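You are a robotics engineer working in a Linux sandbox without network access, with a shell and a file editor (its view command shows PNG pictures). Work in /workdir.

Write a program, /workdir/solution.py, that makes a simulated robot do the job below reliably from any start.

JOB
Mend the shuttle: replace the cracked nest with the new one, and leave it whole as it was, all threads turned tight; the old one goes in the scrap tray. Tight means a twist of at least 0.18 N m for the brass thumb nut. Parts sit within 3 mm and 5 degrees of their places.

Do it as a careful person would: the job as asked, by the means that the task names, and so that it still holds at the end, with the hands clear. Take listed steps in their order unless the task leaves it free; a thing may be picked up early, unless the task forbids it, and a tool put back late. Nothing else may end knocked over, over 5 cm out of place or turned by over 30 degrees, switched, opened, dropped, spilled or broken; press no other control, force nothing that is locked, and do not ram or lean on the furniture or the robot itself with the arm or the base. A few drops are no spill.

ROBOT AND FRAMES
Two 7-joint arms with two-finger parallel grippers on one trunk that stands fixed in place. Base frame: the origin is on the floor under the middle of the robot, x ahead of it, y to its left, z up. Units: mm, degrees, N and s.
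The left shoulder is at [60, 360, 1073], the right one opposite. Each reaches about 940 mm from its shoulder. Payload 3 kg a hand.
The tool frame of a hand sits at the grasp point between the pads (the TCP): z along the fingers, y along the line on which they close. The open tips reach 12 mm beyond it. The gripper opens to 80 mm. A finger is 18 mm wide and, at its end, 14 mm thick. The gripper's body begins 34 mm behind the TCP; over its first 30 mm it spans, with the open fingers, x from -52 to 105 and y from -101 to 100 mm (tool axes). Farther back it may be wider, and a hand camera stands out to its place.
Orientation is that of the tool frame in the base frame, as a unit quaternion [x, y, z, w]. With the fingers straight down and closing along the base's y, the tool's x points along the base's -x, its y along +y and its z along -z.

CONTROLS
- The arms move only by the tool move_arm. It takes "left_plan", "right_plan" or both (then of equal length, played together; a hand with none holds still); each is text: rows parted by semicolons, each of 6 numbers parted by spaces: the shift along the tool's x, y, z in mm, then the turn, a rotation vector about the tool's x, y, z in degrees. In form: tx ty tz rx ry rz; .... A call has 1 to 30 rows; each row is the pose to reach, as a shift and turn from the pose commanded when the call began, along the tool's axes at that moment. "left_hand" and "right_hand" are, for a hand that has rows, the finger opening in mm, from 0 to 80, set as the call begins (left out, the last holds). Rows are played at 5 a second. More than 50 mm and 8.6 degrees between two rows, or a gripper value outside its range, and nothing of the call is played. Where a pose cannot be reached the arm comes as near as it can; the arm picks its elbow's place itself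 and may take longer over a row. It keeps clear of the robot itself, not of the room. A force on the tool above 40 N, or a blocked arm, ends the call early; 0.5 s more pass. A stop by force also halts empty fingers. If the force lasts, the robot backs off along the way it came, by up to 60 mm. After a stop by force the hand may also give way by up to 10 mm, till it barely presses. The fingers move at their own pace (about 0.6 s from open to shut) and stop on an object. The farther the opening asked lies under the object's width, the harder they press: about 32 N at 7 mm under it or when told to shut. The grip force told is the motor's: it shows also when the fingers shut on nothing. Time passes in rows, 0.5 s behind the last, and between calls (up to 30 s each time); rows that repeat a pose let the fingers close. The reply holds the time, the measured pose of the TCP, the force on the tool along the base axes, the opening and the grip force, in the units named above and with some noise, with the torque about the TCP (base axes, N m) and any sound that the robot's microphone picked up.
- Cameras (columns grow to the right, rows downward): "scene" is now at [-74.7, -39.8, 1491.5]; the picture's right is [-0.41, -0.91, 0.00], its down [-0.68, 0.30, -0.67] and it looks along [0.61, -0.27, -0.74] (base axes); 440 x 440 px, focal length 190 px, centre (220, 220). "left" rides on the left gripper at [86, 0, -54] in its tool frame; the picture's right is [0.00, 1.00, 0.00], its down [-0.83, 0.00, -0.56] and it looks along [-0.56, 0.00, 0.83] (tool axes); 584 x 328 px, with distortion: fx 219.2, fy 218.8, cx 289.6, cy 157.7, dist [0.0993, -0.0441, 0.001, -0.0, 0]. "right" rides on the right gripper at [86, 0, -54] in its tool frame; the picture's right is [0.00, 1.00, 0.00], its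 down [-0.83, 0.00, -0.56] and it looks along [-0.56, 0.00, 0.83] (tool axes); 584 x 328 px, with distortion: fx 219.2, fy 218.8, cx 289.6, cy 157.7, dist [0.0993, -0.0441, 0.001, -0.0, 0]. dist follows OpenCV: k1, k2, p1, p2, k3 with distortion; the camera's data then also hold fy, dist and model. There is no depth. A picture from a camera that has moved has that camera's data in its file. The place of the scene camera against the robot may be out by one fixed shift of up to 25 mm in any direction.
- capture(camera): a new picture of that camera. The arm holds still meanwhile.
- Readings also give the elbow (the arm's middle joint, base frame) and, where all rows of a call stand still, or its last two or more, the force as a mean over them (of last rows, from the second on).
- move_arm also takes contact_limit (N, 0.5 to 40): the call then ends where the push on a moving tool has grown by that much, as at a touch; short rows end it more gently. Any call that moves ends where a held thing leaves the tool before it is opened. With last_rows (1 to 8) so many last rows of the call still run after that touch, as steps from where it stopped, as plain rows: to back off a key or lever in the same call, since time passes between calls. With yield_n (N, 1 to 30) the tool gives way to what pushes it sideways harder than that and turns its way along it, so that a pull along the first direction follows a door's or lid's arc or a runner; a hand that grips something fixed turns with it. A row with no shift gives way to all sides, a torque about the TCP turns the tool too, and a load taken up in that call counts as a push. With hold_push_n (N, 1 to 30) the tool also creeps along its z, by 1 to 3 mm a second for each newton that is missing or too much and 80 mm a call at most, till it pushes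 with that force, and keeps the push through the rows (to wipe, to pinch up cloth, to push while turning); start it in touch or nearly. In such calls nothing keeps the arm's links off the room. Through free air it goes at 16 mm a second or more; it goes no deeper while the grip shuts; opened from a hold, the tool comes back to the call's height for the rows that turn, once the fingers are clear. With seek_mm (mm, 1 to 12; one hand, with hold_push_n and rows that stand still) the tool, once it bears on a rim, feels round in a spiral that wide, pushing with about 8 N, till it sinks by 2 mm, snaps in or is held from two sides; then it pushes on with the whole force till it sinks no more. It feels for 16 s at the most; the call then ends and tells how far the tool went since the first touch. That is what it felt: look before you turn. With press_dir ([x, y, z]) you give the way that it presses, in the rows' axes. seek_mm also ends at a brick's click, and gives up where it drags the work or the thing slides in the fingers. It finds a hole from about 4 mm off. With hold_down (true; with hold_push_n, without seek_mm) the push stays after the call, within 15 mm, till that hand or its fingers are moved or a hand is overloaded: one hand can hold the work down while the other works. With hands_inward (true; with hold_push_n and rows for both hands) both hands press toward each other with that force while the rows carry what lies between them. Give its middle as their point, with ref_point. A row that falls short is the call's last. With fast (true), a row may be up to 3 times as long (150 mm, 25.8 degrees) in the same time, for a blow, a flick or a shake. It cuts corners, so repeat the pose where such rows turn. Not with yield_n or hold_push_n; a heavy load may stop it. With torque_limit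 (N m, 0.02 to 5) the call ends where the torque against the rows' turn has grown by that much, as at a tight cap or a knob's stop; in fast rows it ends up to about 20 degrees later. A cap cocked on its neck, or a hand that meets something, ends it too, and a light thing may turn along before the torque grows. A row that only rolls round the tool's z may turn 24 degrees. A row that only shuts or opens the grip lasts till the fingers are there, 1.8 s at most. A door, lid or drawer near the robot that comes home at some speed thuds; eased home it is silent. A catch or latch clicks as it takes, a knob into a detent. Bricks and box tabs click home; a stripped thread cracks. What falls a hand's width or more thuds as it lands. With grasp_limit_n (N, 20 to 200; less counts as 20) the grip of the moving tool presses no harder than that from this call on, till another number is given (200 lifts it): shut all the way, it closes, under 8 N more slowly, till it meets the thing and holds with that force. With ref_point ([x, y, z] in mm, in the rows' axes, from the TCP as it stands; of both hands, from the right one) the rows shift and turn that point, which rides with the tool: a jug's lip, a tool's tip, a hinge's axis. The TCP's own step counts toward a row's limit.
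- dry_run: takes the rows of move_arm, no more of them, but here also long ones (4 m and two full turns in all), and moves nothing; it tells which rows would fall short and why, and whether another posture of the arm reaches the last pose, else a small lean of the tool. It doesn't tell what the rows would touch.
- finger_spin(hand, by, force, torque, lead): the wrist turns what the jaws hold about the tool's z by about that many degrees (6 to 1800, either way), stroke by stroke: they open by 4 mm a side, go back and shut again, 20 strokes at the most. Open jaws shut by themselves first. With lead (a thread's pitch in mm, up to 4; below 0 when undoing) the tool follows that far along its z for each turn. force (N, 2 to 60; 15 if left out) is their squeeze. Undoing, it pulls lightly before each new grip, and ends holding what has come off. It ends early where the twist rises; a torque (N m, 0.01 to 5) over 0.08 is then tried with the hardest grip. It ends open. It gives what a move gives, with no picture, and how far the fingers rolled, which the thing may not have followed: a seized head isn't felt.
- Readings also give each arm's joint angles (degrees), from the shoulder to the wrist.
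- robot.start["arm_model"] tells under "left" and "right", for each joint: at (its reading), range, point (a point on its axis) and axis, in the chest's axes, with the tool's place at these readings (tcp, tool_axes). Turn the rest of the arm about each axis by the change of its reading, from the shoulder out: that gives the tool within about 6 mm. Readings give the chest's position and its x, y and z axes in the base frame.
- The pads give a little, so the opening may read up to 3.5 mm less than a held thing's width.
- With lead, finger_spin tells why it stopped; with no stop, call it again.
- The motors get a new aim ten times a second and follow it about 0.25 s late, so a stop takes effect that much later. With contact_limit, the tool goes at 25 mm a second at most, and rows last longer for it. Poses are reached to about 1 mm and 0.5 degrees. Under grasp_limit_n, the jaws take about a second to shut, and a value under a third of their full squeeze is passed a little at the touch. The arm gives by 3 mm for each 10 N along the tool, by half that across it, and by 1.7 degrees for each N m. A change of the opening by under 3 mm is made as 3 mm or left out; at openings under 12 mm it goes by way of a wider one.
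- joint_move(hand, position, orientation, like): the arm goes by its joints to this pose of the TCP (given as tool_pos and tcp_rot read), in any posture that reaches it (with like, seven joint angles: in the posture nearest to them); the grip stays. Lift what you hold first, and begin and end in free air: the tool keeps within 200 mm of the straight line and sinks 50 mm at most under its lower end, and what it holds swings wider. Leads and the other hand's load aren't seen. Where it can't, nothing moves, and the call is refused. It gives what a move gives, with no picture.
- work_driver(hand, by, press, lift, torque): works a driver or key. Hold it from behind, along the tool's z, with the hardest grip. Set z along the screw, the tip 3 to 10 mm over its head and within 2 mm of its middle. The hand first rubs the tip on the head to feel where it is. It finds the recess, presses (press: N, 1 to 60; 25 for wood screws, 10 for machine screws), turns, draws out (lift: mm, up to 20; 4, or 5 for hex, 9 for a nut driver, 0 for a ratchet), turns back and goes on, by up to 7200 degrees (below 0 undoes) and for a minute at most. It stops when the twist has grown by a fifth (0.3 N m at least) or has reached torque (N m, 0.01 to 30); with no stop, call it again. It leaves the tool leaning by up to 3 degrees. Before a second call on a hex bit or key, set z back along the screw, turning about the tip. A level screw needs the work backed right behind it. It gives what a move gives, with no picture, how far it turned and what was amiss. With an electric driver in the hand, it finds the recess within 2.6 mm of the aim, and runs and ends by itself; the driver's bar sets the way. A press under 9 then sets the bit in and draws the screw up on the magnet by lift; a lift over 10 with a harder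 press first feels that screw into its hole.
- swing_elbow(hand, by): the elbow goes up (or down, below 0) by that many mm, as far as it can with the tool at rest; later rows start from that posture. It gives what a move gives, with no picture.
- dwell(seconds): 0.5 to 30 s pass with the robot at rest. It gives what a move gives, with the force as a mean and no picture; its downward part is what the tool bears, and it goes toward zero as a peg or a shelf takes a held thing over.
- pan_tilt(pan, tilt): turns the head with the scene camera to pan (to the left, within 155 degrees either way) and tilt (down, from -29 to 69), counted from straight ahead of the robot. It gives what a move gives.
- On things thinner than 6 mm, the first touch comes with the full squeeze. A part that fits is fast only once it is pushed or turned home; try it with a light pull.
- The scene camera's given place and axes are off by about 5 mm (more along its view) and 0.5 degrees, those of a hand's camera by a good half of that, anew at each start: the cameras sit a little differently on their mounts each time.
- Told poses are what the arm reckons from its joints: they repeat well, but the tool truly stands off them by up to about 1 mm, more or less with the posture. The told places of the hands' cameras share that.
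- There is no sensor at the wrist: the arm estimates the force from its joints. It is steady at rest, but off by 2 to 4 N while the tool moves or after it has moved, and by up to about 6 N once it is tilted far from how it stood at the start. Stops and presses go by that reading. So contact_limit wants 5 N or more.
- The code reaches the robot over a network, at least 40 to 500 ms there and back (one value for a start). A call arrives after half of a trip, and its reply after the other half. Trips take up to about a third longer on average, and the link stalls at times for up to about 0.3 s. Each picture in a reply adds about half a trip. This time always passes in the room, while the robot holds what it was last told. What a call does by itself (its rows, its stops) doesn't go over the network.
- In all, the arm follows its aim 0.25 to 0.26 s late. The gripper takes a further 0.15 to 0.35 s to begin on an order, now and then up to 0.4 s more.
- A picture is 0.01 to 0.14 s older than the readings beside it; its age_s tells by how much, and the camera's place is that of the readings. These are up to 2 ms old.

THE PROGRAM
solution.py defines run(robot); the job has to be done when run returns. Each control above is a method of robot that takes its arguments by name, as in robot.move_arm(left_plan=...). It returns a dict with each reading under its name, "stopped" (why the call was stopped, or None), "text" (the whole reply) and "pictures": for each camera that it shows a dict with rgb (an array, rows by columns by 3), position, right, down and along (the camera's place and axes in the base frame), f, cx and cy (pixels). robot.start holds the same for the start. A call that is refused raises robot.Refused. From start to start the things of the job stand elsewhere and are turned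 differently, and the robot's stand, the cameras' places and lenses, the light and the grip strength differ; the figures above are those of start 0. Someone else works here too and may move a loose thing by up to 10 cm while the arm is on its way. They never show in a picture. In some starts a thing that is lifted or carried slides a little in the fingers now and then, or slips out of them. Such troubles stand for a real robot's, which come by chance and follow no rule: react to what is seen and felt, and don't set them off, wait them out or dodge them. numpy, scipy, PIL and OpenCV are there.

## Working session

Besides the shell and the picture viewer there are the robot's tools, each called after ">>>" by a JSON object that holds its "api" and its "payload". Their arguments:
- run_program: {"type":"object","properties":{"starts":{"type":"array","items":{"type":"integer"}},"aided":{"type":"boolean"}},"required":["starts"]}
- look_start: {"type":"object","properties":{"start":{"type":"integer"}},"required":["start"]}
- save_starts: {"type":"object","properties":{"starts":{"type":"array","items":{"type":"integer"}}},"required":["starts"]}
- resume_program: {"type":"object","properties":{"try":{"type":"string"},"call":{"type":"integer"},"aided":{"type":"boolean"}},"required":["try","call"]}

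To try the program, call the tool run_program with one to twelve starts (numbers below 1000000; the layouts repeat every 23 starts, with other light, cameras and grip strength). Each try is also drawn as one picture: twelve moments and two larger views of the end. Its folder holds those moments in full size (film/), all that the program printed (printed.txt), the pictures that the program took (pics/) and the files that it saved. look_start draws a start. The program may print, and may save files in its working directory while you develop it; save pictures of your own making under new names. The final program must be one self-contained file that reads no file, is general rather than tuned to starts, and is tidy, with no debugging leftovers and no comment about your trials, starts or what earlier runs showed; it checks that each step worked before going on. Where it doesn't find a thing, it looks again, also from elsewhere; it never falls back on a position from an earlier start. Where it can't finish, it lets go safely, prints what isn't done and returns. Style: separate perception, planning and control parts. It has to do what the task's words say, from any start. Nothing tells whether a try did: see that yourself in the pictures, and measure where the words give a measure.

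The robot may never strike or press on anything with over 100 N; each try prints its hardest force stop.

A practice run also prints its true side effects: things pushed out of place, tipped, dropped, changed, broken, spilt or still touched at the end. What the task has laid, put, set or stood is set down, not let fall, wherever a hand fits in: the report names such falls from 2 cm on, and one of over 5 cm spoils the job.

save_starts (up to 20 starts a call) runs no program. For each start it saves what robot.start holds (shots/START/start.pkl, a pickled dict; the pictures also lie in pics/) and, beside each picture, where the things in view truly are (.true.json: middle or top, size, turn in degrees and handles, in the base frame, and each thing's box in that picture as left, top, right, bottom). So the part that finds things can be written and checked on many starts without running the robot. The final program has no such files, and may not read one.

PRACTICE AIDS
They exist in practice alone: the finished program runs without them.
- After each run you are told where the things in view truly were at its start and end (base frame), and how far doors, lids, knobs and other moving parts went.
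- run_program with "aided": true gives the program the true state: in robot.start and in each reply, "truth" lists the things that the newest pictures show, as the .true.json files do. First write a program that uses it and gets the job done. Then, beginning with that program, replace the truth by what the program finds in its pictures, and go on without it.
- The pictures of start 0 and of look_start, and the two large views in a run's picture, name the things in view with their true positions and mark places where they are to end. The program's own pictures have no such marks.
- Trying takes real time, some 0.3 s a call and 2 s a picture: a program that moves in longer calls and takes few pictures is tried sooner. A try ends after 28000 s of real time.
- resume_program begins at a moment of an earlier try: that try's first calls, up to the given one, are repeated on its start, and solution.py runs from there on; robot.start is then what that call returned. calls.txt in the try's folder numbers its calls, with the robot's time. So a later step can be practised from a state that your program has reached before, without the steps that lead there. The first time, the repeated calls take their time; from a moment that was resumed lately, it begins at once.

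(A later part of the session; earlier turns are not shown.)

>>> {"api": "run_program", "payload": {"starts": [300,301,302,303,304,305,306,307,308,309,310,311], "aided": false}}

```text
start 300: the program ran to its end; ended at 499 s after 261 calls; force stops 0; side effects: none; picture: runs/054_start300/film.png
truly, at the start (base frame, mm): new nest middle [824.0, -380.0, 732.0], turned 61.0 degrees; brass thumb nut middle [770.0, -207.0, 765.0], turned -90.0 degrees; brass thumb nut middle [770.0, -283.0, 765.0], turned -90.0 degrees; cracked nest middle [770.0, -245.0, 744.0], turned -90.0 degrees; scrap tray top [695.0, -41.0, 724.0], turned -89.0 degrees; white plug middle [605.0, 142.0, 726.0], turned 180.0 degrees; scrap tray middle [695.0, -41.0, 740.0], turned -89.0 degrees; white plug middle [651.0, 142.0, 726.0], turned -180.0 degrees; white test lead middle [628.0, 259.0, 722.0]; power lever middle [772.0, 257.0, 811.0], turned to -22.0 degrees (shut -22.0, open 22.0); green test lead middle [791.0, 106.0, 722.0]
truly, at the end (base frame, mm): new nest middle [771.0, -245.0, 744.0], turned 90.0 degrees; brass thumb nut middle [770.0, -207.0, 765.0], turned 22.0 degrees; brass thumb nut middle [770.0, -283.0, 765.0], turned 49.0 degrees; cracked nest middle [694.0, -40.0, 736.0], turned 166.0 degrees; scrap tray top [695.0, -41.0, 724.0], turned -89.0 degrees; scrap tray middle [695.0, -41.0, 740.0], turned -89.0 degrees; white test lead middle [628.0, 259.0, 722.0]; white plug middle [605.0, 142.0, 726.0], turned 180.0 degrees; power lever middle [772.0, 257.0, 811.0], turned to -22.0 degrees (shut -22.0, open 22.0); white plug middle [651.0, 142.0, 726.0], turned -180.0 degrees; green test lead middle [791.0, 106.0, 722.0]
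truly, parts that move: power lever turns from -22 (shut) to 22 (open) degrees: -22 at the start, -22 to -22 on the way, -22 at the end
The shuttle is mended.

start 301: the program ran to its end; ended at 563 s after 271 calls; force stops 0; side effects: none; picture: runs/054_start301/film.png
truly, at the start (base frame, mm): new nest middle [692.0, -368.0, 732.0], turned -85.0 degrees; brass thumb nut middle [770.0, -207.0, 765.0], turned -90.0 degrees; brass thumb nut middle [770.0, -283.0, 765.0], turned -90.0 degrees; cracked nest middle [770.0, -245.0, 744.0], turned -90.0 degrees; scrap tray top [750.0, -14.0, 724.0], turned -90.0 degrees; power lever middle [772.0, 257.0, 811.0], turned to -22.0 degrees (shut -22.0, open 22.0); white plug middle [651.0, 142.0, 726.0], turned -180.0 degrees; white plug middle [605.0, 142.0, 726.0], turned 180.0 degrees; green test lead middle [791.0, 106.0, 722.0]; scrap tray middle [750.0, -14.0, 740.0], turned -90.0 degrees; white test lead middle [628.0, 259.0, 722.0]; green plug middle [908.0, 129.0, 726.0], turned -90.0 degrees; green plug middle [908.0, 83.0, 726.0], turned -90.0 degrees
truly, at the end (base frame, mm): new nest middle [770.0, -245.0, 744.0], turned 90.0 degrees; brass thumb nut middle [770.0, -207.0, 765.0], turned 97.0 degrees; brass thumb nut middle [770.0, -283.0, 765.0], turned 81.0 degrees; cracked nest middle [749.0, -15.0, 736.0], turned -180.0 degrees; scrap tray top [750.0, -14.0, 724.0], turned -90.0 degrees; scrap tray middle [750.0, -14.0, 740.0], turned -90.0 degrees; white test lead middle [628.0, 259.0, 722.0]; power lever middle [772.0, 257.0, 811.0], turned to -22.0 degrees (shut -22.0, open 22.0); white plug middle [605.0, 142.0, 726.0], turned 180.0 degrees; white plug middle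 [651.0, 142.0, 726.0], turned -180.0 degrees; green test lead middle [791.0, 106.0, 722.0]; leaflet middle [1028.0, -219.0, 853.0], turned -76.0 degrees
truly, parts that move: power lever turns from -22 (shut) to 22 (open) degrees: -22 at the start, -22 to -22 on the way, -22 at the end
The shuttle is mended.

start 302: the program ran to its end; ended at 513 s after 282 calls; force stops 0; side effects: none; picture: runs/054_start302/film.png
truly, at the start (base frame, mm): new nest middle [650.0, -316.0, 732.0], turned 109.0 degrees; brass thumb nut middle [770.0, -257.0, 765.0], turned -90.0 degrees; brass thumb nut middle [770.0, -333.0, 765.0], turned -90.0 degrees; cracked nest middle [770.0, -295.0, 744.0], turned -90.0 degrees; scrap tray top [715.0, -65.0, 724.0], turned -85.0 degrees; white plug middle [605.0, 92.0, 726.0], turned 180.0 degrees; white plug middle [651.0, 92.0, 726.0], turned -180.0 degrees; white test lead middle [628.0, 209.0, 722.0]; scrap tray middle [715.0, -65.0, 740.0], turned -85.0 degrees; power lever middle [772.0, 207.0, 811.0], turned to -22.0 degrees (shut -22.0, open 22.0); green test lead middle [791.0, 56.0, 722.0]
truly, at the end (base frame, mm): new nest middle [770.0, -295.0, 744.0], turned -90.0 degrees; brass thumb nut middle [770.0, -257.0, 765.0], turned 92.0 degrees; brass thumb nut middle [770.0, -333.0, 765.0], turned 21.0 degrees; cracked nest middle [717.0, -64.0, 736.0], turned -174.0 degrees; scrap tray top [715.0, -64.0, 724.0], turned -85.0 degrees; scrap tray middle [715.0, -64.0, 740.0], turned -85.0 degrees; white test lead middle [628.0, 209.0, 722.0]; white plug middle [651.0, 92.0, 726.0], turned -180.0 degrees; white plug middle [605.0, 92.0, 726.0], turned 180.0 degrees; power lever middle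 [772.0, 207.0, 811.0], turned to -22.0 degrees (shut -22.0, open 22.0); green test lead middle [791.0, 56.0, 722.0]; green plug middle [908.0, 33.0, 726.0], turned -90.0 degrees; leaflet middle [1043.0, -235.0, 853.0], turned -109.0 degrees
truly, parts that move: power lever turns from -22 (shut) to 22 (open) degrees: -22 at the start, -22 to -22 on the way, -22 at the end
The shuttle is mended.

start 303: the program ran to its end; ended at 593 s after 295 calls; force stops 0; side effects: none; picture: runs/054_start303/film.png
truly, at the start (base frame, mm): new nest middle [864.0, -220.0, 732.0], turned -114.0 degrees; brass thumb nut middle [770.0, -257.0, 765.0], turned -90.0 degrees; brass thumb nut middle [770.0, -333.0, 765.0], turned -90.0 degrees; cracked nest middle [770.0, -295.0, 744.0], turned -90.0 degrees; scrap tray top [672.0, -58.0, 724.0], turned -81.0 degrees; white plug middle [605.0, 92.0, 726.0], turned 180.0 degrees; white plug middle [651.0, 92.0, 726.0], turned -180.0 degrees; power lever middle [772.0, 207.0, 811.0], turned to -22.0 degrees (shut -22.0, open 22.0); white test lead middle [628.0, 209.0, 722.0]; scrap tray middle [672.0, -58.0, 740.0], turned -81.0 degrees; green test lead middle [791.0, 56.0, 722.0]
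truly, at the end (base frame, mm): new nest middle [770.0, -295.0, 744.0], turned 90.0 degrees; brass thumb nut middle [770.0, -257.0, 765.0], turned 23.0 degrees; brass thumb nut middle [770.0, -333.0, 765.0], turned 26.0 degrees; cracked nest middle [670.0, -59.0, 736.0], turned -171.0 degrees; scrap tray top [672.0, -58.0, 724.0], turned -81.0 degrees; scrap tray middle [672.0, -58.0, 740.0], turned -81.0 degrees; white test lead middle [628.0, 209.0, 722.0]; white plug middle [651.0, 92.0, 726.0], turned -180.0 degrees; white plug middle [605.0, 92.0, 726.0], turned 180.0 degrees; power lever middle [772.0, 207.0, 811.0], turned to -22.0 degrees (shut -22.0, open 22.0); green test lead middle [791.0, 56.0, 722.0]; green plug middle [908.0, 33.0, 726.0], turned -90.0 degrees
truly, parts that move: power lever turns from -22 (shut) to 22 (open) degrees: -22 at the start, -22 to -22 on the way, -22 at the end
The shuttle is mended.

start 304: the program ran to its end; ended at 601 s after 286 calls; force stops 0; side effects: none; picture: runs/054_start304/film.png
truly, at the start (base frame, mm): new nest middle [743.0, -422.0, 732.0], turned 33.0 degrees; brass thumb nut middle [770.0, -207.0, 765.0], turned -90.0 degrees; brass thumb nut middle [770.0, -283.0, 765.0], turned -90.0 degrees; cracked nest middle [770.0, -245.0, 744.0], turned -90.0 degrees; scrap tray top [682.0, -30.0, 724.0], turned -103.0 degrees; white plug middle [605.0, 142.0, 726.0], turned 180.0 degrees; white plug middle [651.0, 142.0, 726.0], turned -180.0 degrees
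truly, at the end (base frame, mm): new nest middle [770.0, -245.0, 744.0], turned 90.0 degrees; brass thumb nut middle [770.0, -207.0, 765.0], turned 70.0 degrees; brass thumb nut middle [770.0, -283.0, 765.0], turned 27.0 degrees; cracked nest middle [681.0, -29.0, 736.0], turned -13.0 degrees; scrap tray top [682.0, -30.0, 724.0], turned -103.0 degrees; scrap tray middle [682.0, -30.0, 740.0], turned -103.0 degrees; white test lead middle [628.0, 259.0, 722.0]; white plug middle [605.0, 142.0, 726.0], turned 180.0 degrees; power lever middle [772.0, 257.0, 811.0], turned to -22.0 degrees (shut -22.0, open 22.0); white plug middle [651.0, 142.0, 726.0], turned -180.0 degrees; green test lead middle [791.0, 106.0, 722.0]
truly, parts that move: power lever turns from -22 (shut) to 22 (open) degrees: -22 at the start, -22 to -22 on the way, -22 at the end
Trouble: the second nut slipped out of the fingers
The shuttle is mended.

start 305: the program ran to its end; ended at 551 s after 267 calls; force stops 0; side effects: none; picture: runs/054_start305/film.png
truly, at the start (base frame, mm): new nest middle [661.0, -352.0, 732.0], turned 17.0 degrees; brass thumb nut middle [770.0, -257.0, 765.0], turned -90.0 degrees; brass thumb nut middle [770.0, -333.0, 765.0], turned -90.0 degrees; cracked nest middle [770.0, -295.0, 744.0], turned -90.0 degrees; scrap tray top [723.0, -58.0, 724.0], turned -97.0 degrees; white plug middle [605.0, 92.0, 726.0], turned 180.0 degrees; white plug middle [651.0, 92.0, 726.0], turned -180.0 degrees; white test lead middle [628.0, 209.0, 722.0]; power lever middle [772.0, 207.0, 811.0], turned to -22.0 degrees (shut -22.0, open 22.0); scrap tray middle [723.0, -58.0, 740.0], turned -97.0 degrees; green test lead middle [791.0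, 56.0, 722.0]
truly, at the end (base frame, mm): new nest middle [770.0, -295.0, 744.0], turned 90.0 degrees; brass thumb nut middle [770.0, -257.0, 765.0], turned 22.0 degrees; brass thumb nut middle [770.0, -333.0, 765.0], turned 24.0 degrees; cracked nest middle [722.0, -59.0, 736.0], turned 173.0 degrees; scrap tray top [723.0, -58.0, 724.0], turned -97.0 degrees; scrap tray middle [723.0, -58.0, 740.0], turned -97.0 degrees; white test lead middle [628.0, 209.0, 722.0]; white plug middle [651.0, 92.0, 726.0], turned -180.0 degrees; white plug middle [605.0, 92.0, 726.0], turned 180.0 degrees; power lever middle [772.0, 207.0, 811.0], turned to -22.0 degrees (shut -22.0, open 22.0); green test lead middle [791.0, 56.0, 722.0]; green plug middle [908.0, 33.0, 726.0], turned -90.0 degrees
truly, parts that move: power lever turns from -22 (shut) to 22 (open) degrees: -22 at the start, -22 to -22 on the way, -22 at the end
The shuttle is mended.

start 306: the program ran to its end; ended at 1535 s after 680 calls; force stops 0; side effects: nest nut on the floor; picture: runs/054_start306/film.png
truly, at the start (base frame, mm): new nest middle [760.0, -374.0, 732.0], turned -178.0 degrees; brass thumb nut middle [770.0, -207.0, 765.0], turned -90.0 degrees; brass thumb nut middle [770.0, -283.0, 765.0], turned -90.0 degrees; cracked nest middle [770.0, -245.0, 744.0], turned -90.0 degrees; scrap tray top [735.0, -14.0, 724.0], turned -103.0 degrees; scrap tray middle [735.0, -14.0, 740.0], turned -103.0 degrees; power lever middle [772.0, 257.0, 811.0], turned to -22.0 degrees (shut -22.0, open 22.0); white plug middle [651.0, 142.0, 726.0], turned -180.0 degrees; white plug middle [605.0, 142.0, 726.0], turned 180.0 degrees; green test lead middle [791.0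, 106.0, 722.0]; green plug middle [908.0, 83.0, 726.0], turned -90.0 degrees; white test lead middle [628.0, 259.0, 722.0]; green plug middle [908.0, 129.0, 726.0], turned -90.0 degrees; leaflet middle [998.0, -167.0, 853.0], turned -91.0 degrees
truly, at the end (base frame, mm): new nest middle [771.0, -245.0, 744.0], turned -90.0 degrees; brass thumb nut middle [770.0, -207.0, 765.0], turned 154.0 degrees; brass thumb nut middle [431.0, -256.0, 14.0], turned 106.0 degrees; cracked nest middle [733.0, -12.0, 736.0], turned 167.0 degrees; scrap tray top [735.0, -14.0, 724.0], turned -103.0 degrees; scrap tray middle [735.0, -14.0, 740.0], turned -103.0 degrees; white test lead middle [628.0, 259.0, 722.0]; white plug middle [605.0, 142.0, 726.0], turned 180.0 degrees; power lever middle [772.0, 257.0, 811.0], turned to -22.0 degrees (shut -22.0, open 22.0); white plug middle [651.0, 142.0, 726.0], turned -180.0 degrees; leaflet middle [998.0, -167.0, 853.0], turned -91.0 degrees; green test lead middle [791.0, 106.0, 722.0]
truly, parts that move: power lever turns from -22 (shut) to 22 (open) degrees: -22 at the start, -22 to -22 on the way, -22 at the end
Trouble: the first nut slipped out of the fingers
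Trouble: the first nut slipped out of the fingers
Trouble: the first nut cannot be found
Trouble: the first nut cannot be found
Trouble: the first nut cannot be found
Trouble: the first nut cannot be found
Trouble: the first nut cannot be found
Trouble: the first nut cannot be found
Not done: the first nut is not tight on the new nest

start 307: the program ran to its end; ended at 646 s after 343 calls; force stops 0; side effects: none; picture: runs/054_start307/film.png
truly, at the start (base frame, mm): new nest middle [661.0, -398.0, 732.0], turned -57.0 degrees; brass thumb nut middle [770.0, -207.0, 765.0], turned -90.0 degrees; brass thumb nut middle [770.0, -283.0, 765.0], turned -90.0 degrees; cracked nest middle [770.0, -245.0, 744.0], turned -90.0 degrees; scrap tray top [701.0, -5.0, 724.0], turned -86.0 degrees; scrap tray middle [701.0, -5.0, 740.0], turned -86.0 degrees; power lever middle [772.0, 257.0, 811.0], turned to -22.0 degrees (shut -22.0, open 22.0); white plug middle [651.0, 142.0, 726.0], turned -180.0 degrees; white plug middle [605.0, 142.0, 726.0], turned 180.0 degrees; green test lead middle [791.0, 106.0, 722.0]; white test lead middle [628.0, 259.0, 722.0]; green plug middle [908.0, 83.0, 726.0], turned -90.0 degrees; green plug middle [908.0, 129.0, 726.0], turned -90.0 degrees
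truly, at the end (base frame, mm): new nest middle [769.0, -245.0, 744.0], turned 90.0 degrees; brass thumb nut middle [770.0, -207.0, 765.0], turned 79.0 degrees; brass thumb nut middle [770.0, -283.0, 765.0], turned 143.0 degrees; cracked nest middle [700.0, -5.0, 736.0], turned -176.0 degrees; scrap tray top [701.0, -5.0, 724.0], turned -86.0 degrees; scrap tray middle [701.0, -5.0, 740.0], turned -86.0 degrees; white test lead middle [628.0, 259.0, 722.0]; white plug middle [605.0, 142.0, 726.0], turned 180.0 degrees; power lever middle [772.0, 257.0, 811.0], turned to -22.0 degrees (shut -22.0, open 22.0); white plug middle [651.0, 142.0, 726.0], turned -180.0 degrees; green test lead middle [791.0, 106.0, 722.0]
truly, parts that move: power lever turns from -22 (shut) to 22 (open) degrees: -22 at the start, -22 to -22 on the way, -22 at the end
Trouble: the new nest slipped out of the fingers
Trouble: the first nut slipped out of the fingers
The shuttle is mended.

start 308: the program ran to its end; ended at 694 s after 319 calls; force stops 0; side effects: none; picture: runs/054_start308/film.png
truly, at the start (base frame, mm): new nest middle [694.0, -470.0, 732.0], turned 29.0 degrees; brass thumb nut middle [770.0, -207.0, 765.0], turned -90.0 degrees; brass thumb nut middle [770.0, -283.0, 765.0], turned -90.0 degrees; cracked nest middle [770.0, -245.0, 744.0], turned -90.0 degrees; scrap tray top [703.0, -32.0, 724.0], turned -70.0 degrees; power lever middle [772.0, 257.0, 811.0], turned to -22.0 degrees (shut -22.0, open 22.0); white plug middle [651.0, 142.0, 726.0], turned -180.0 degrees; white plug middle [605.0, 142.0, 726.0], turned 180.0 degrees; green test lead middle [791.0, 106.0, 722.0]; scrap tray middle [703.0, -32.0, 740.0], turned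 -70.0 degrees; white test lead middle [628.0, 259.0, 722.0]; green plug middle [908.0, 129.0, 726.0], turned -90.0 degrees; green plug middle [908.0, 83.0, 726.0], turned -90.0 degrees
truly, at the end (base frame, mm): new nest middle [770.0, -245.0, 744.0], turned 90.0 degrees; brass thumb nut middle [770.0, -207.0, 765.0], turned 82.0 degrees; brass thumb nut middle [770.0, -283.0, 765.0], turned 51.0 degrees; cracked nest middle [715.0, -29.0, 736.0], turned -161.0 degrees; scrap tray top [703.0, -32.0, 724.0], turned -70.0 degrees; scrap tray middle [703.0, -32.0, 740.0], turned -70.0 degrees; white test lead middle [628.0, 259.0, 722.0]; white plug middle [605.0, 142.0, 726.0], turned 180.0 degrees; power lever middle [772.0, 257.0, 811.0], turned to -22.0 degrees (shut -22.0, open 22.0); white plug middle [651.0, 142.0, 726.0], turned -180.0 degrees; green test lead middle [791.0, 106.0, 722.0]; leaflet middle [1022.0, -214.0, 853.0], turned -79.0 degrees
truly, parts that move: power lever turns from -22 (shut) to 22 (open) degrees: -22 at the start, -22 to -22 on the way, -22 at the end
Trouble: the first nut slipped out of the fingers
The shuttle is mended.

start 309: the program ran to its end; ended at 776 s after 365 calls; force stops 0; side effects: none; picture: runs/054_start309/film.png
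truly, at the start (base frame, mm): new nest middle [657.0, -432.0, 732.0], turned -16.0 degrees; brass thumb nut middle [770.0, -207.0, 765.0], turned -90.0 degrees; brass thumb nut middle [770.0, -283.0, 765.0], turned -90.0 degrees; cracked nest middle [770.0, -245.0, 744.0], turned -90.0 degrees; scrap tray top [813.0, -40.0, 724.0], turned -112.0 degrees; white plug middle [605.0, 142.0, 726.0], turned 180.0 degrees; white plug middle [651.0, 142.0, 726.0], turned -180.0 degrees; white test lead middle [628.0, 259.0, 722.0]; power lever middle [772.0, 257.0, 811.0], turned to -22.0 degrees (shut -22.0, open 22.0); green test lead middle [791.0, 106.0, 722.0]; scrap tray middle [813.0, -40.0, 740.0], turned -112.0 degrees
truly, at the end (base frame, mm): new nest middle [770.0, -245.0, 744.0], turned 90.0 degrees; brass thumb nut middle [770.0, -207.0, 765.0], turned 77.0 degrees; brass thumb nut middle [770.0, -283.0, 765.0], turned 22.0 degrees; cracked nest middle [800.0, -34.0, 736.0], turned -22.0 degrees; scrap tray top [813.0, -40.0, 724.0], turned -112.0 degrees; scrap tray middle [813.0, -40.0, 740.0], turned -112.0 degrees; white test lead middle [628.0, 259.0, 722.0]; power lever middle [772.0, 257.0, 811.0], turned to -22.0 degrees (shut -22.0, open 22.0); white plug middle [605.0, 142.0, 726.0], turned 180.0 degrees; white plug middle [651.0, 142.0, 726.0], turned -180.0 degrees; green test lead middle [791.0, 106.0, 722.0]
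truly, parts that move: power lever turns from -22 (shut) to 22 (open) degrees: -22 at the start, -22 to -22 on the way, -22 at the end
Trouble: the second nut slipped out of the fingers
Trouble: the new nest slipped out of the fingers
Trouble: the new nest slipped out of the fingers
Trouble: the new nest slipped out of the fingers
Trouble: the second nut slipped out of the fingers
The shuttle is mended.

start 310: the program ran to its end; ended at 589 s after 293 calls; force stops 0; side effects: none; picture: runs/054_start310/film.png
truly, at the start (base frame, mm): new nest middle [696.0, -390.0, 732.0], turned 49.0 degrees; brass thumb nut middle [770.0, -207.0, 765.0], turned -90.0 degrees; brass thumb nut middle [770.0, -283.0, 765.0], turned -90.0 degrees; cracked nest middle [770.0, -245.0, 744.0], turned -90.0 degrees; scrap tray top [796.0, -29.0, 724.0], turned -115.0 degrees; white plug middle [605.0, 142.0, 726.0], turned 180.0 degrees; white plug middle [651.0, 142.0, 726.0], turned -180.0 degrees; white test lead middle [628.0, 259.0, 722.0]; power lever middle [772.0, 257.0, 811.0], turned to -22.0 degrees (shut -22.0, open 22.0); scrap tray middle [796.0, -29.0, 740.0], turned -115.0 degrees; green test lead middle [791.0, 106.0, 722.0]
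truly, at the end (base frame, mm): new nest middle [770.0, -245.0, 744.0], turned 90.0 degrees; brass thumb nut middle [770.0, -207.0, 765.0], turned 94.0 degrees; brass thumb nut middle [770.0, -283.0, 765.0], turned 20.0 degrees; cracked nest middle [786.0, -25.0, 736.0], turned -26.0 degrees; scrap tray top [796.0, -29.0, 724.0], turned -115.0 degrees; scrap tray middle [796.0, -29.0, 740.0], turned -115.0 degrees; white test lead middle [628.0, 259.0, 722.0]; white plug middle [605.0, 142.0, 726.0], turned 180.0 degrees; power lever middle [772.0, 257.0, 811.0], turned to -22.0 degrees (shut -22.0, open 22.0); white plug middle [651.0, 142.0, 726.0], turned -180.0 degrees; green test lead middle [791.0, 106.0, 722.0]
truly, parts that move: power lever turns from -22 (shut) to 22 (open) degrees: -22 at the start, -22 to -22 on the way, -22 at the end
Trouble: the old nest cannot be set down as it is held
The shuttle is mended.

start 311: the program ran to its end; ended at 567 s after 291 calls; force stops 0; side effects: none; picture: runs/054_start311/film.png
truly, at the start (base frame, mm): new nest middle [684.0, -404.0, 732.0], turned 154.0 degrees; brass thumb nut middle [770.0, -207.0, 765.0], turned -90.0 degrees; brass thumb nut middle [770.0, -283.0, 765.0], turned -90.0 degrees; cracked nest middle [770.0, -245.0, 744.0], turned -90.0 degrees; scrap tray top [845.0, -47.0, 724.0], turned -101.0 degrees; white plug middle [605.0, 142.0, 726.0], turned 180.0 degrees; white plug middle [651.0, 142.0, 726.0], turned -180.0 degrees; white test lead middle [628.0, 259.0, 722.0]
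truly, at the end (base frame, mm): new nest middle [770.0, -245.0, 744.0], turned -90.0 degrees; brass thumb nut middle [770.0, -207.0, 765.0], turned 65.0 degrees; brass thumb nut middle [770.0, -283.0, 765.0], turned 35.0 degrees; cracked nest middle [845.0, -47.0, 736.0], turned 170.0 degrees; scrap tray top [845.0, -47.0, 724.0], turned -101.0 degrees; white test lead middle [628.0, 259.0, 722.0]; scrap tray middle [845.0, -47.0, 740.0], turned -101.0 degrees; white plug middle [605.0, 142.0, 726.0], turned 180.0 degrees; power lever middle [772.0, 257.0, 811.0], turned to -22.0 degrees (shut -22.0, open 22.0); white plug middle [651.0, 142.0, 726.0], turned -180.0 degrees; green test lead middle [791.0, 106.0, 722.0]
truly, parts that move: power lever turns from -22 (shut) to 22 (open) degrees: -22 at the start, -22 to -22 on the way, -22 at the end
Trouble: the second nut slipped out of the fingers
Trouble: stopped in row 1 (right hand): the force on the tool changed by as much as was asked; the commanded pose now lies on the row's line, as far along as the tool got
Trouble: the new nest slipped out of the fingers
The shuttle is mended.
```

View /workdir/runs/054_start306/film.png

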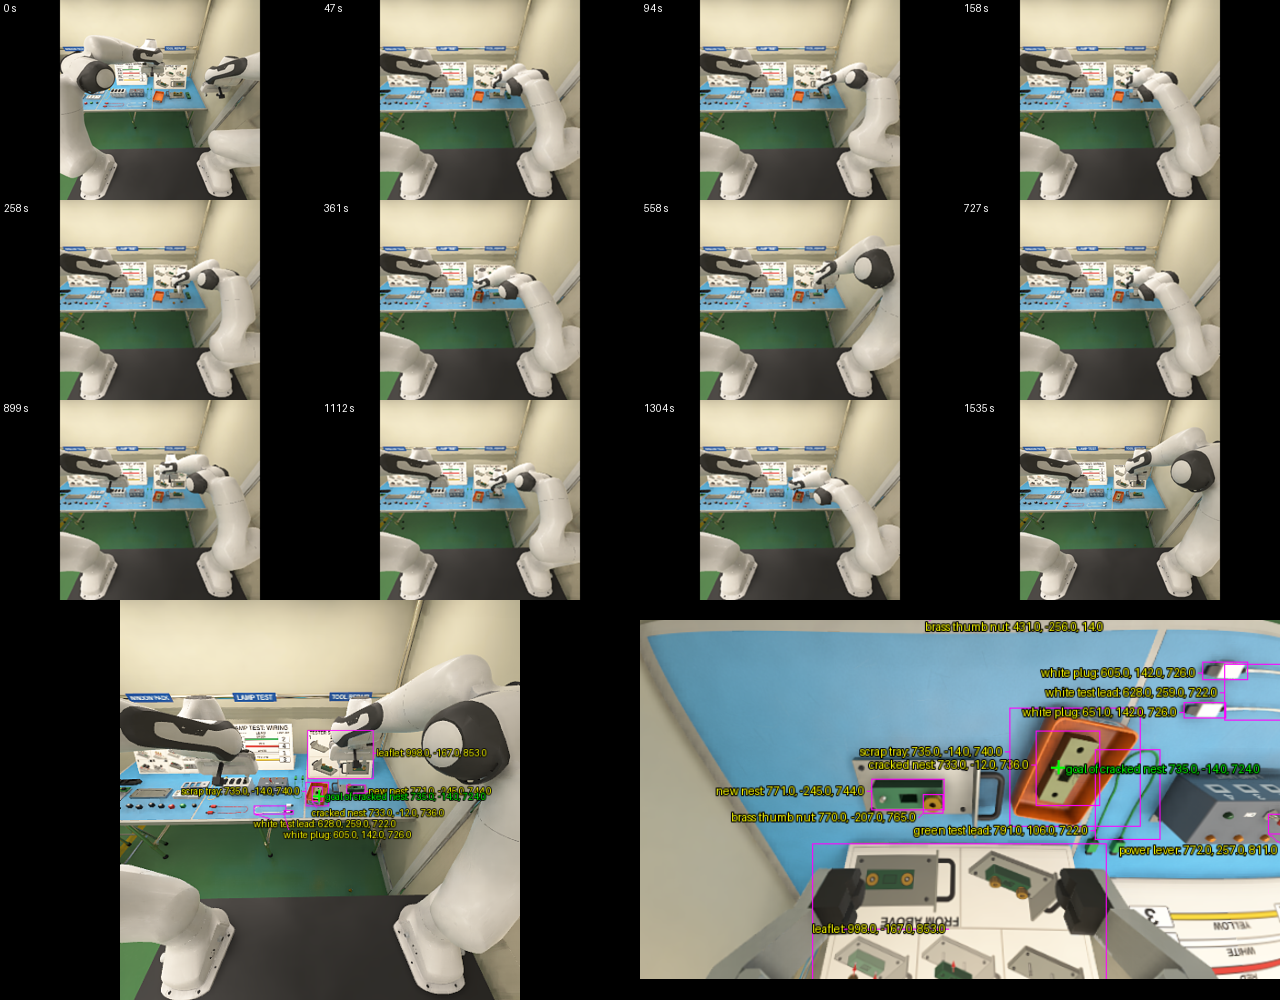

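```bash
cd /workdir; ls runs/054_start306; cat runs/054_start306/printed.txt | head -30; wc -l runs/054_start306/calls.txt; head -150 runs/054_start306/calls.txt | cut -c1-170
```

```text
calls.txt
film
film.png
pics
printed.txt
solution.py
Trouble: the first nut slipped out of the fingers
Trouble: the first nut slipped out of the fingers
Trouble: the first nut cannot be found
Trouble: the first nut cannot be found
Trouble: the first nut cannot be found
Trouble: the first nut cannot be found
Trouble: the first nut cannot be found
Trouble: the first nut cannot be found
Not done: the first nut is not tight on the new nest
680 runs/054_start306/calls.txt
1 3.1 s move_arm
2 5.6 s move_arm
3 5.9 s capture
4 8.9 s move_arm
5 9.3 s capture
6 12.0 s move_arm
7 12.3 s capture
8 15.7 s move_arm
9 16.0 s capture
10 18.8 s move_arm
11 19.1 s capture
12 24.6 s joint_move
13 29.6 s move_arm
14 30.9 s move_arm
15 31.3 s capture
16 32.8 s move_arm
17 33.8 s move_arm
18 34.9 s move_arm
19 36.2 s move_arm
20 38.7 s move_arm
21 40.7 s move_arm
22 43.5 s move_arm
23 47.0 s move_arm
24 48.8 s move_arm
25 51.7 s move_arm
26 55.0 s move_arm
27 56.3 s move_arm
28 59.2 s move_arm
29 63.1 s move_arm
30 64.9 s move_arm
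31 67.8 s move_arm
32 71.5 s move_arm
33 73.2 s move_arm
34 76.1 s move_arm
35 79.5 s move_arm
36 80.8 s move_arm
37 83.7 s move_arm
38 87.7 s move_arm
39 89.5 s move_arm
40 92.5 s move_arm
41 94.4 s move_arm
42 95.5 s move_arm
43 98.9 s move_arm
44 100.8 s move_arm
45 103.6 s move_arm
46 105.4 s move_arm
47 106.5 s move_arm
48 110.0 s move_arm
49 111.2 s move_arm
50 114.1 s move_arm
51 116.6 s move_arm
52 117.9 s move_arm
53 118.3 s capture
54 120.7 s joint_move
55 123.2 s move_arm
56 123.5 s capture
57 125.4 s move_arm
58 129.3 s move_arm
59 130.8 s move_arm
60 133.8 s move_arm
61 134.2 s capture
62 139.8 s move_arm
63 142.4 s move_arm
64 142.8 s capture
65 144.3 s move_arm
66 145.4 s move_arm
67 146.5 s move_arm
68 147.6 s move_arm
69 150.0 s move_arm
70 151.9 s move_arm
71 154.9 s move_arm
72 158.2 s move_arm
73 160.0 s move_arm
74 162.9 s move_arm
75 166.2 s move_arm
76 168.0 s move_arm
77 170.9 s move_arm
78 174.3 s move_arm
79 176.0 s move_arm
80 178.9 s move_arm
81 183.0 s move_arm
82 184.8 s move_arm
83 187.7 s move_arm
84 191.2 s move_arm
85 192.5 s move_arm
86 195.4 s move_arm
87 198.9 s move_arm
88 200.7 s move_arm
89 203.6 s move_arm
90 205.4 s move_arm
91 206.4 s move_arm
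92 210.1 s move_arm
93 211.4 s move_arm
94 214.3 s move_arm
95 216.1 s move_arm
96 217.1 s move_arm
97 220.8 s move_arm
98 222.1 s move_arm
99 224.9 s move_arm
100 227.4 s move_arm
101 228.8 s move_arm
102 229.2 s capture
103 232.4 s move_arm
104 232.7 s capture
105 234.6 s move_arm
106 238.3 s move_arm
107 239.8 s move_arm
108 242.8 s move_arm
109 243.2 s capture
110 246.4 s move_arm
111 246.8 s capture
112 248.4 s move_arm
113 251.5 s move_arm
114 251.9 s capture
115 254.4 s move_arm
116 257.5 s move_arm
117 257.9 s capture
118 259.8 s move_arm
119 264.2 s move_arm
120 264.6 s capture
121 266.4 s move_arm
122 270.5 s move_arm
123 271.8 s move_arm
124 275.0 s move_arm
125 275.4 s capture
126 277.1 s move_arm
127 280.4 s move_arm
128 280.8 s capture
129 282.3 s move_arm
130 285.4 s move_arm
131 285.7 s capture
132 288.2 s move_arm
133 291.3 s move_arm
134 291.7 s capture
135 293.4 s move_arm
136 297.4 s move_arm
137 297.7 s capture
138 300.0 s move_arm
139 300.4 s capture
140 302.4 s move_arm
141 305.8 s move_arm
142 307.3 s move_arm
143 310.4 s move_arm
144 310.8 s capture
145 313.0 s move_arm
146 313.4 s capture
147 314.8 s move_arm
148 317.9 s move_arm
149 318.3 s capture
150 320.7 s move_arm
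```

```bash
cd /workdir; sed -n 150,260p runs/054_start306/calls.txt | cut -c1-60 | paste - - - - ; ls runs/054_start306/pics | grep png | head -70 | tr '\n' ' '; wc -l dev/src/*
```

```text
150 320.7 s move_arm	151 323.3 s move_arm	152 325.0 s move_arm	153 326.5 s move_arm
154 327.6 s move_arm	155 331.1 s move_arm	156 331.5 s capture	157 335.0 s move_arm
158 335.4 s capture	159 336.9 s move_arm	160 339.9 s move_arm	161 340.3 s capture
162 342.2 s move_arm	163 345.3 s move_arm	164 345.7 s capture	165 349.0 s move_arm
166 350.3 s move_arm	167 351.6 s move_arm	168 352.7 s move_arm	169 355.7 s move_arm
170 356.1 s capture	171 360.6 s move_arm	172 361.0 s capture	173 366.0 s move_arm
174 366.4 s capture	175 371.0 s move_arm	176 371.3 s capture	177 376.9 s move_arm
178 377.2 s capture	179 380.8 s move_arm	180 381.2 s capture	181 384.1 s move_arm
182 384.4 s capture	183 389.3 s move_arm	184 389.7 s capture	185 392.6 s move_arm
186 393.0 s capture	187 396.8 s move_arm	188 397.2 s capture	189 400.6 s move_arm
190 401.0 s capture	191 406.1 s move_arm	192 406.5 s capture	193 411.7 s move_arm
194 412.1 s capture	195 416.8 s move_arm	196 417.2 s capture	197 421.9 s move_arm
198 422.3 s capture	199 426.4 s move_arm	200 426.8 s capture	201 431.5 s move_arm
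202 431.9 s capture	203 435.4 s move_arm	204 435.9 s capture	205 439.0 s move_arm
206 439.4 s capture	207 442.7 s move_arm	208 443.1 s capture	209 447.6 s move_arm
210 448.0 s capture	211 453.9 s move_arm	212 454.2 s capture	213 460.3 s move_arm
214 460.7 s capture	215 465.8 s move_arm	216 466.2 s capture	217 469.9 s move_arm
218 470.4 s capture	219 474.7 s move_arm	220 475.1 s capture	221 480.5 s move_arm
222 480.9 s capture	223 483.5 s joint_move	224 486.8 s move_arm	225 487.1 s capture
226 491.4 s move_arm	227 491.7 s capture	228 495.0 s move_arm	229 495.4 s capture
230 499.9 s move_arm	231 500.2 s capture	232 504.1 s move_arm	233 504.5 s capture
234 507.3 s move_arm	235 507.7 s capture	236 511.7 s move_arm	237 512.1 s capture
238 516.3 s move_arm	239 516.7 s capture	240 520.0 s move_arm	241 520.4 s capture
242 525.2 s move_arm	243 525.6 s capture	244 529.3 s move_arm	245 529.6 s capture
246 534.7 s move_arm	247 535.0 s capture	248 538.9 s move_arm	249 539.3 s capture
250 542.9 s move_arm	251 543.3 s capture	252 548.0 s move_arm	253 548.5 s capture
254 553.3 s move_arm	255 553.7 s capture	256 557.5 s move_arm	257 557.9 s capture
258 561.4 s move_arm	259 561.8 s capture	260 565.9 s move_arm	
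000_left.png 000_right.png 000_scene.png 004_right.png 006_right.png 009_right.png 011_right.png 014_right.png 020_right.png 070_right.png 074_right.png 080_right.png 084_right.png 130_right.png 132_right.png 138_right.png 140_right.png 143_right.png 147_right.png 150_right.png 156_right.png 159_right.png 162_right.png 166_right.png 169_right.png 171_right.png 177_right.png 179_right.png 182_right.png 190_right.png 192_right.png 195_right.png 199_right.png 205_right.png 208_right.png 210_right.png 212_right.png 214_right.png 217_right.png 219_right.png 221_right.png 223_right.png 225_right.png 227_right.png 230_right.png 232_right.png 234_right.png 236_right.png 239_right.png 241_right.png 243_right.png 245_right.png 247_right.png 250_right.png 252_right.png 254_right.png 256_right.png 258_right.png 261_right.png 263_right.png 266_right.png 268_right.png 270_right.png 273_right.png 275_right.png 277_right.png 279_right.png 281_right.png 283_right.png 285_right.png      7 dev/src/00_head.py
   243 dev/src/10_geometry.py
    94 dev/src/20_shapes.py
   186 dev/src/30_view.py
   221 dev/src/40_find.py
    86 dev/src/45_room.py
   154 dev/src/50_scene.py
   432 dev/src/60_plan.py
    90 dev/src/70_arm.py
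   554 dev/src/80_job.py
  2067 total
```

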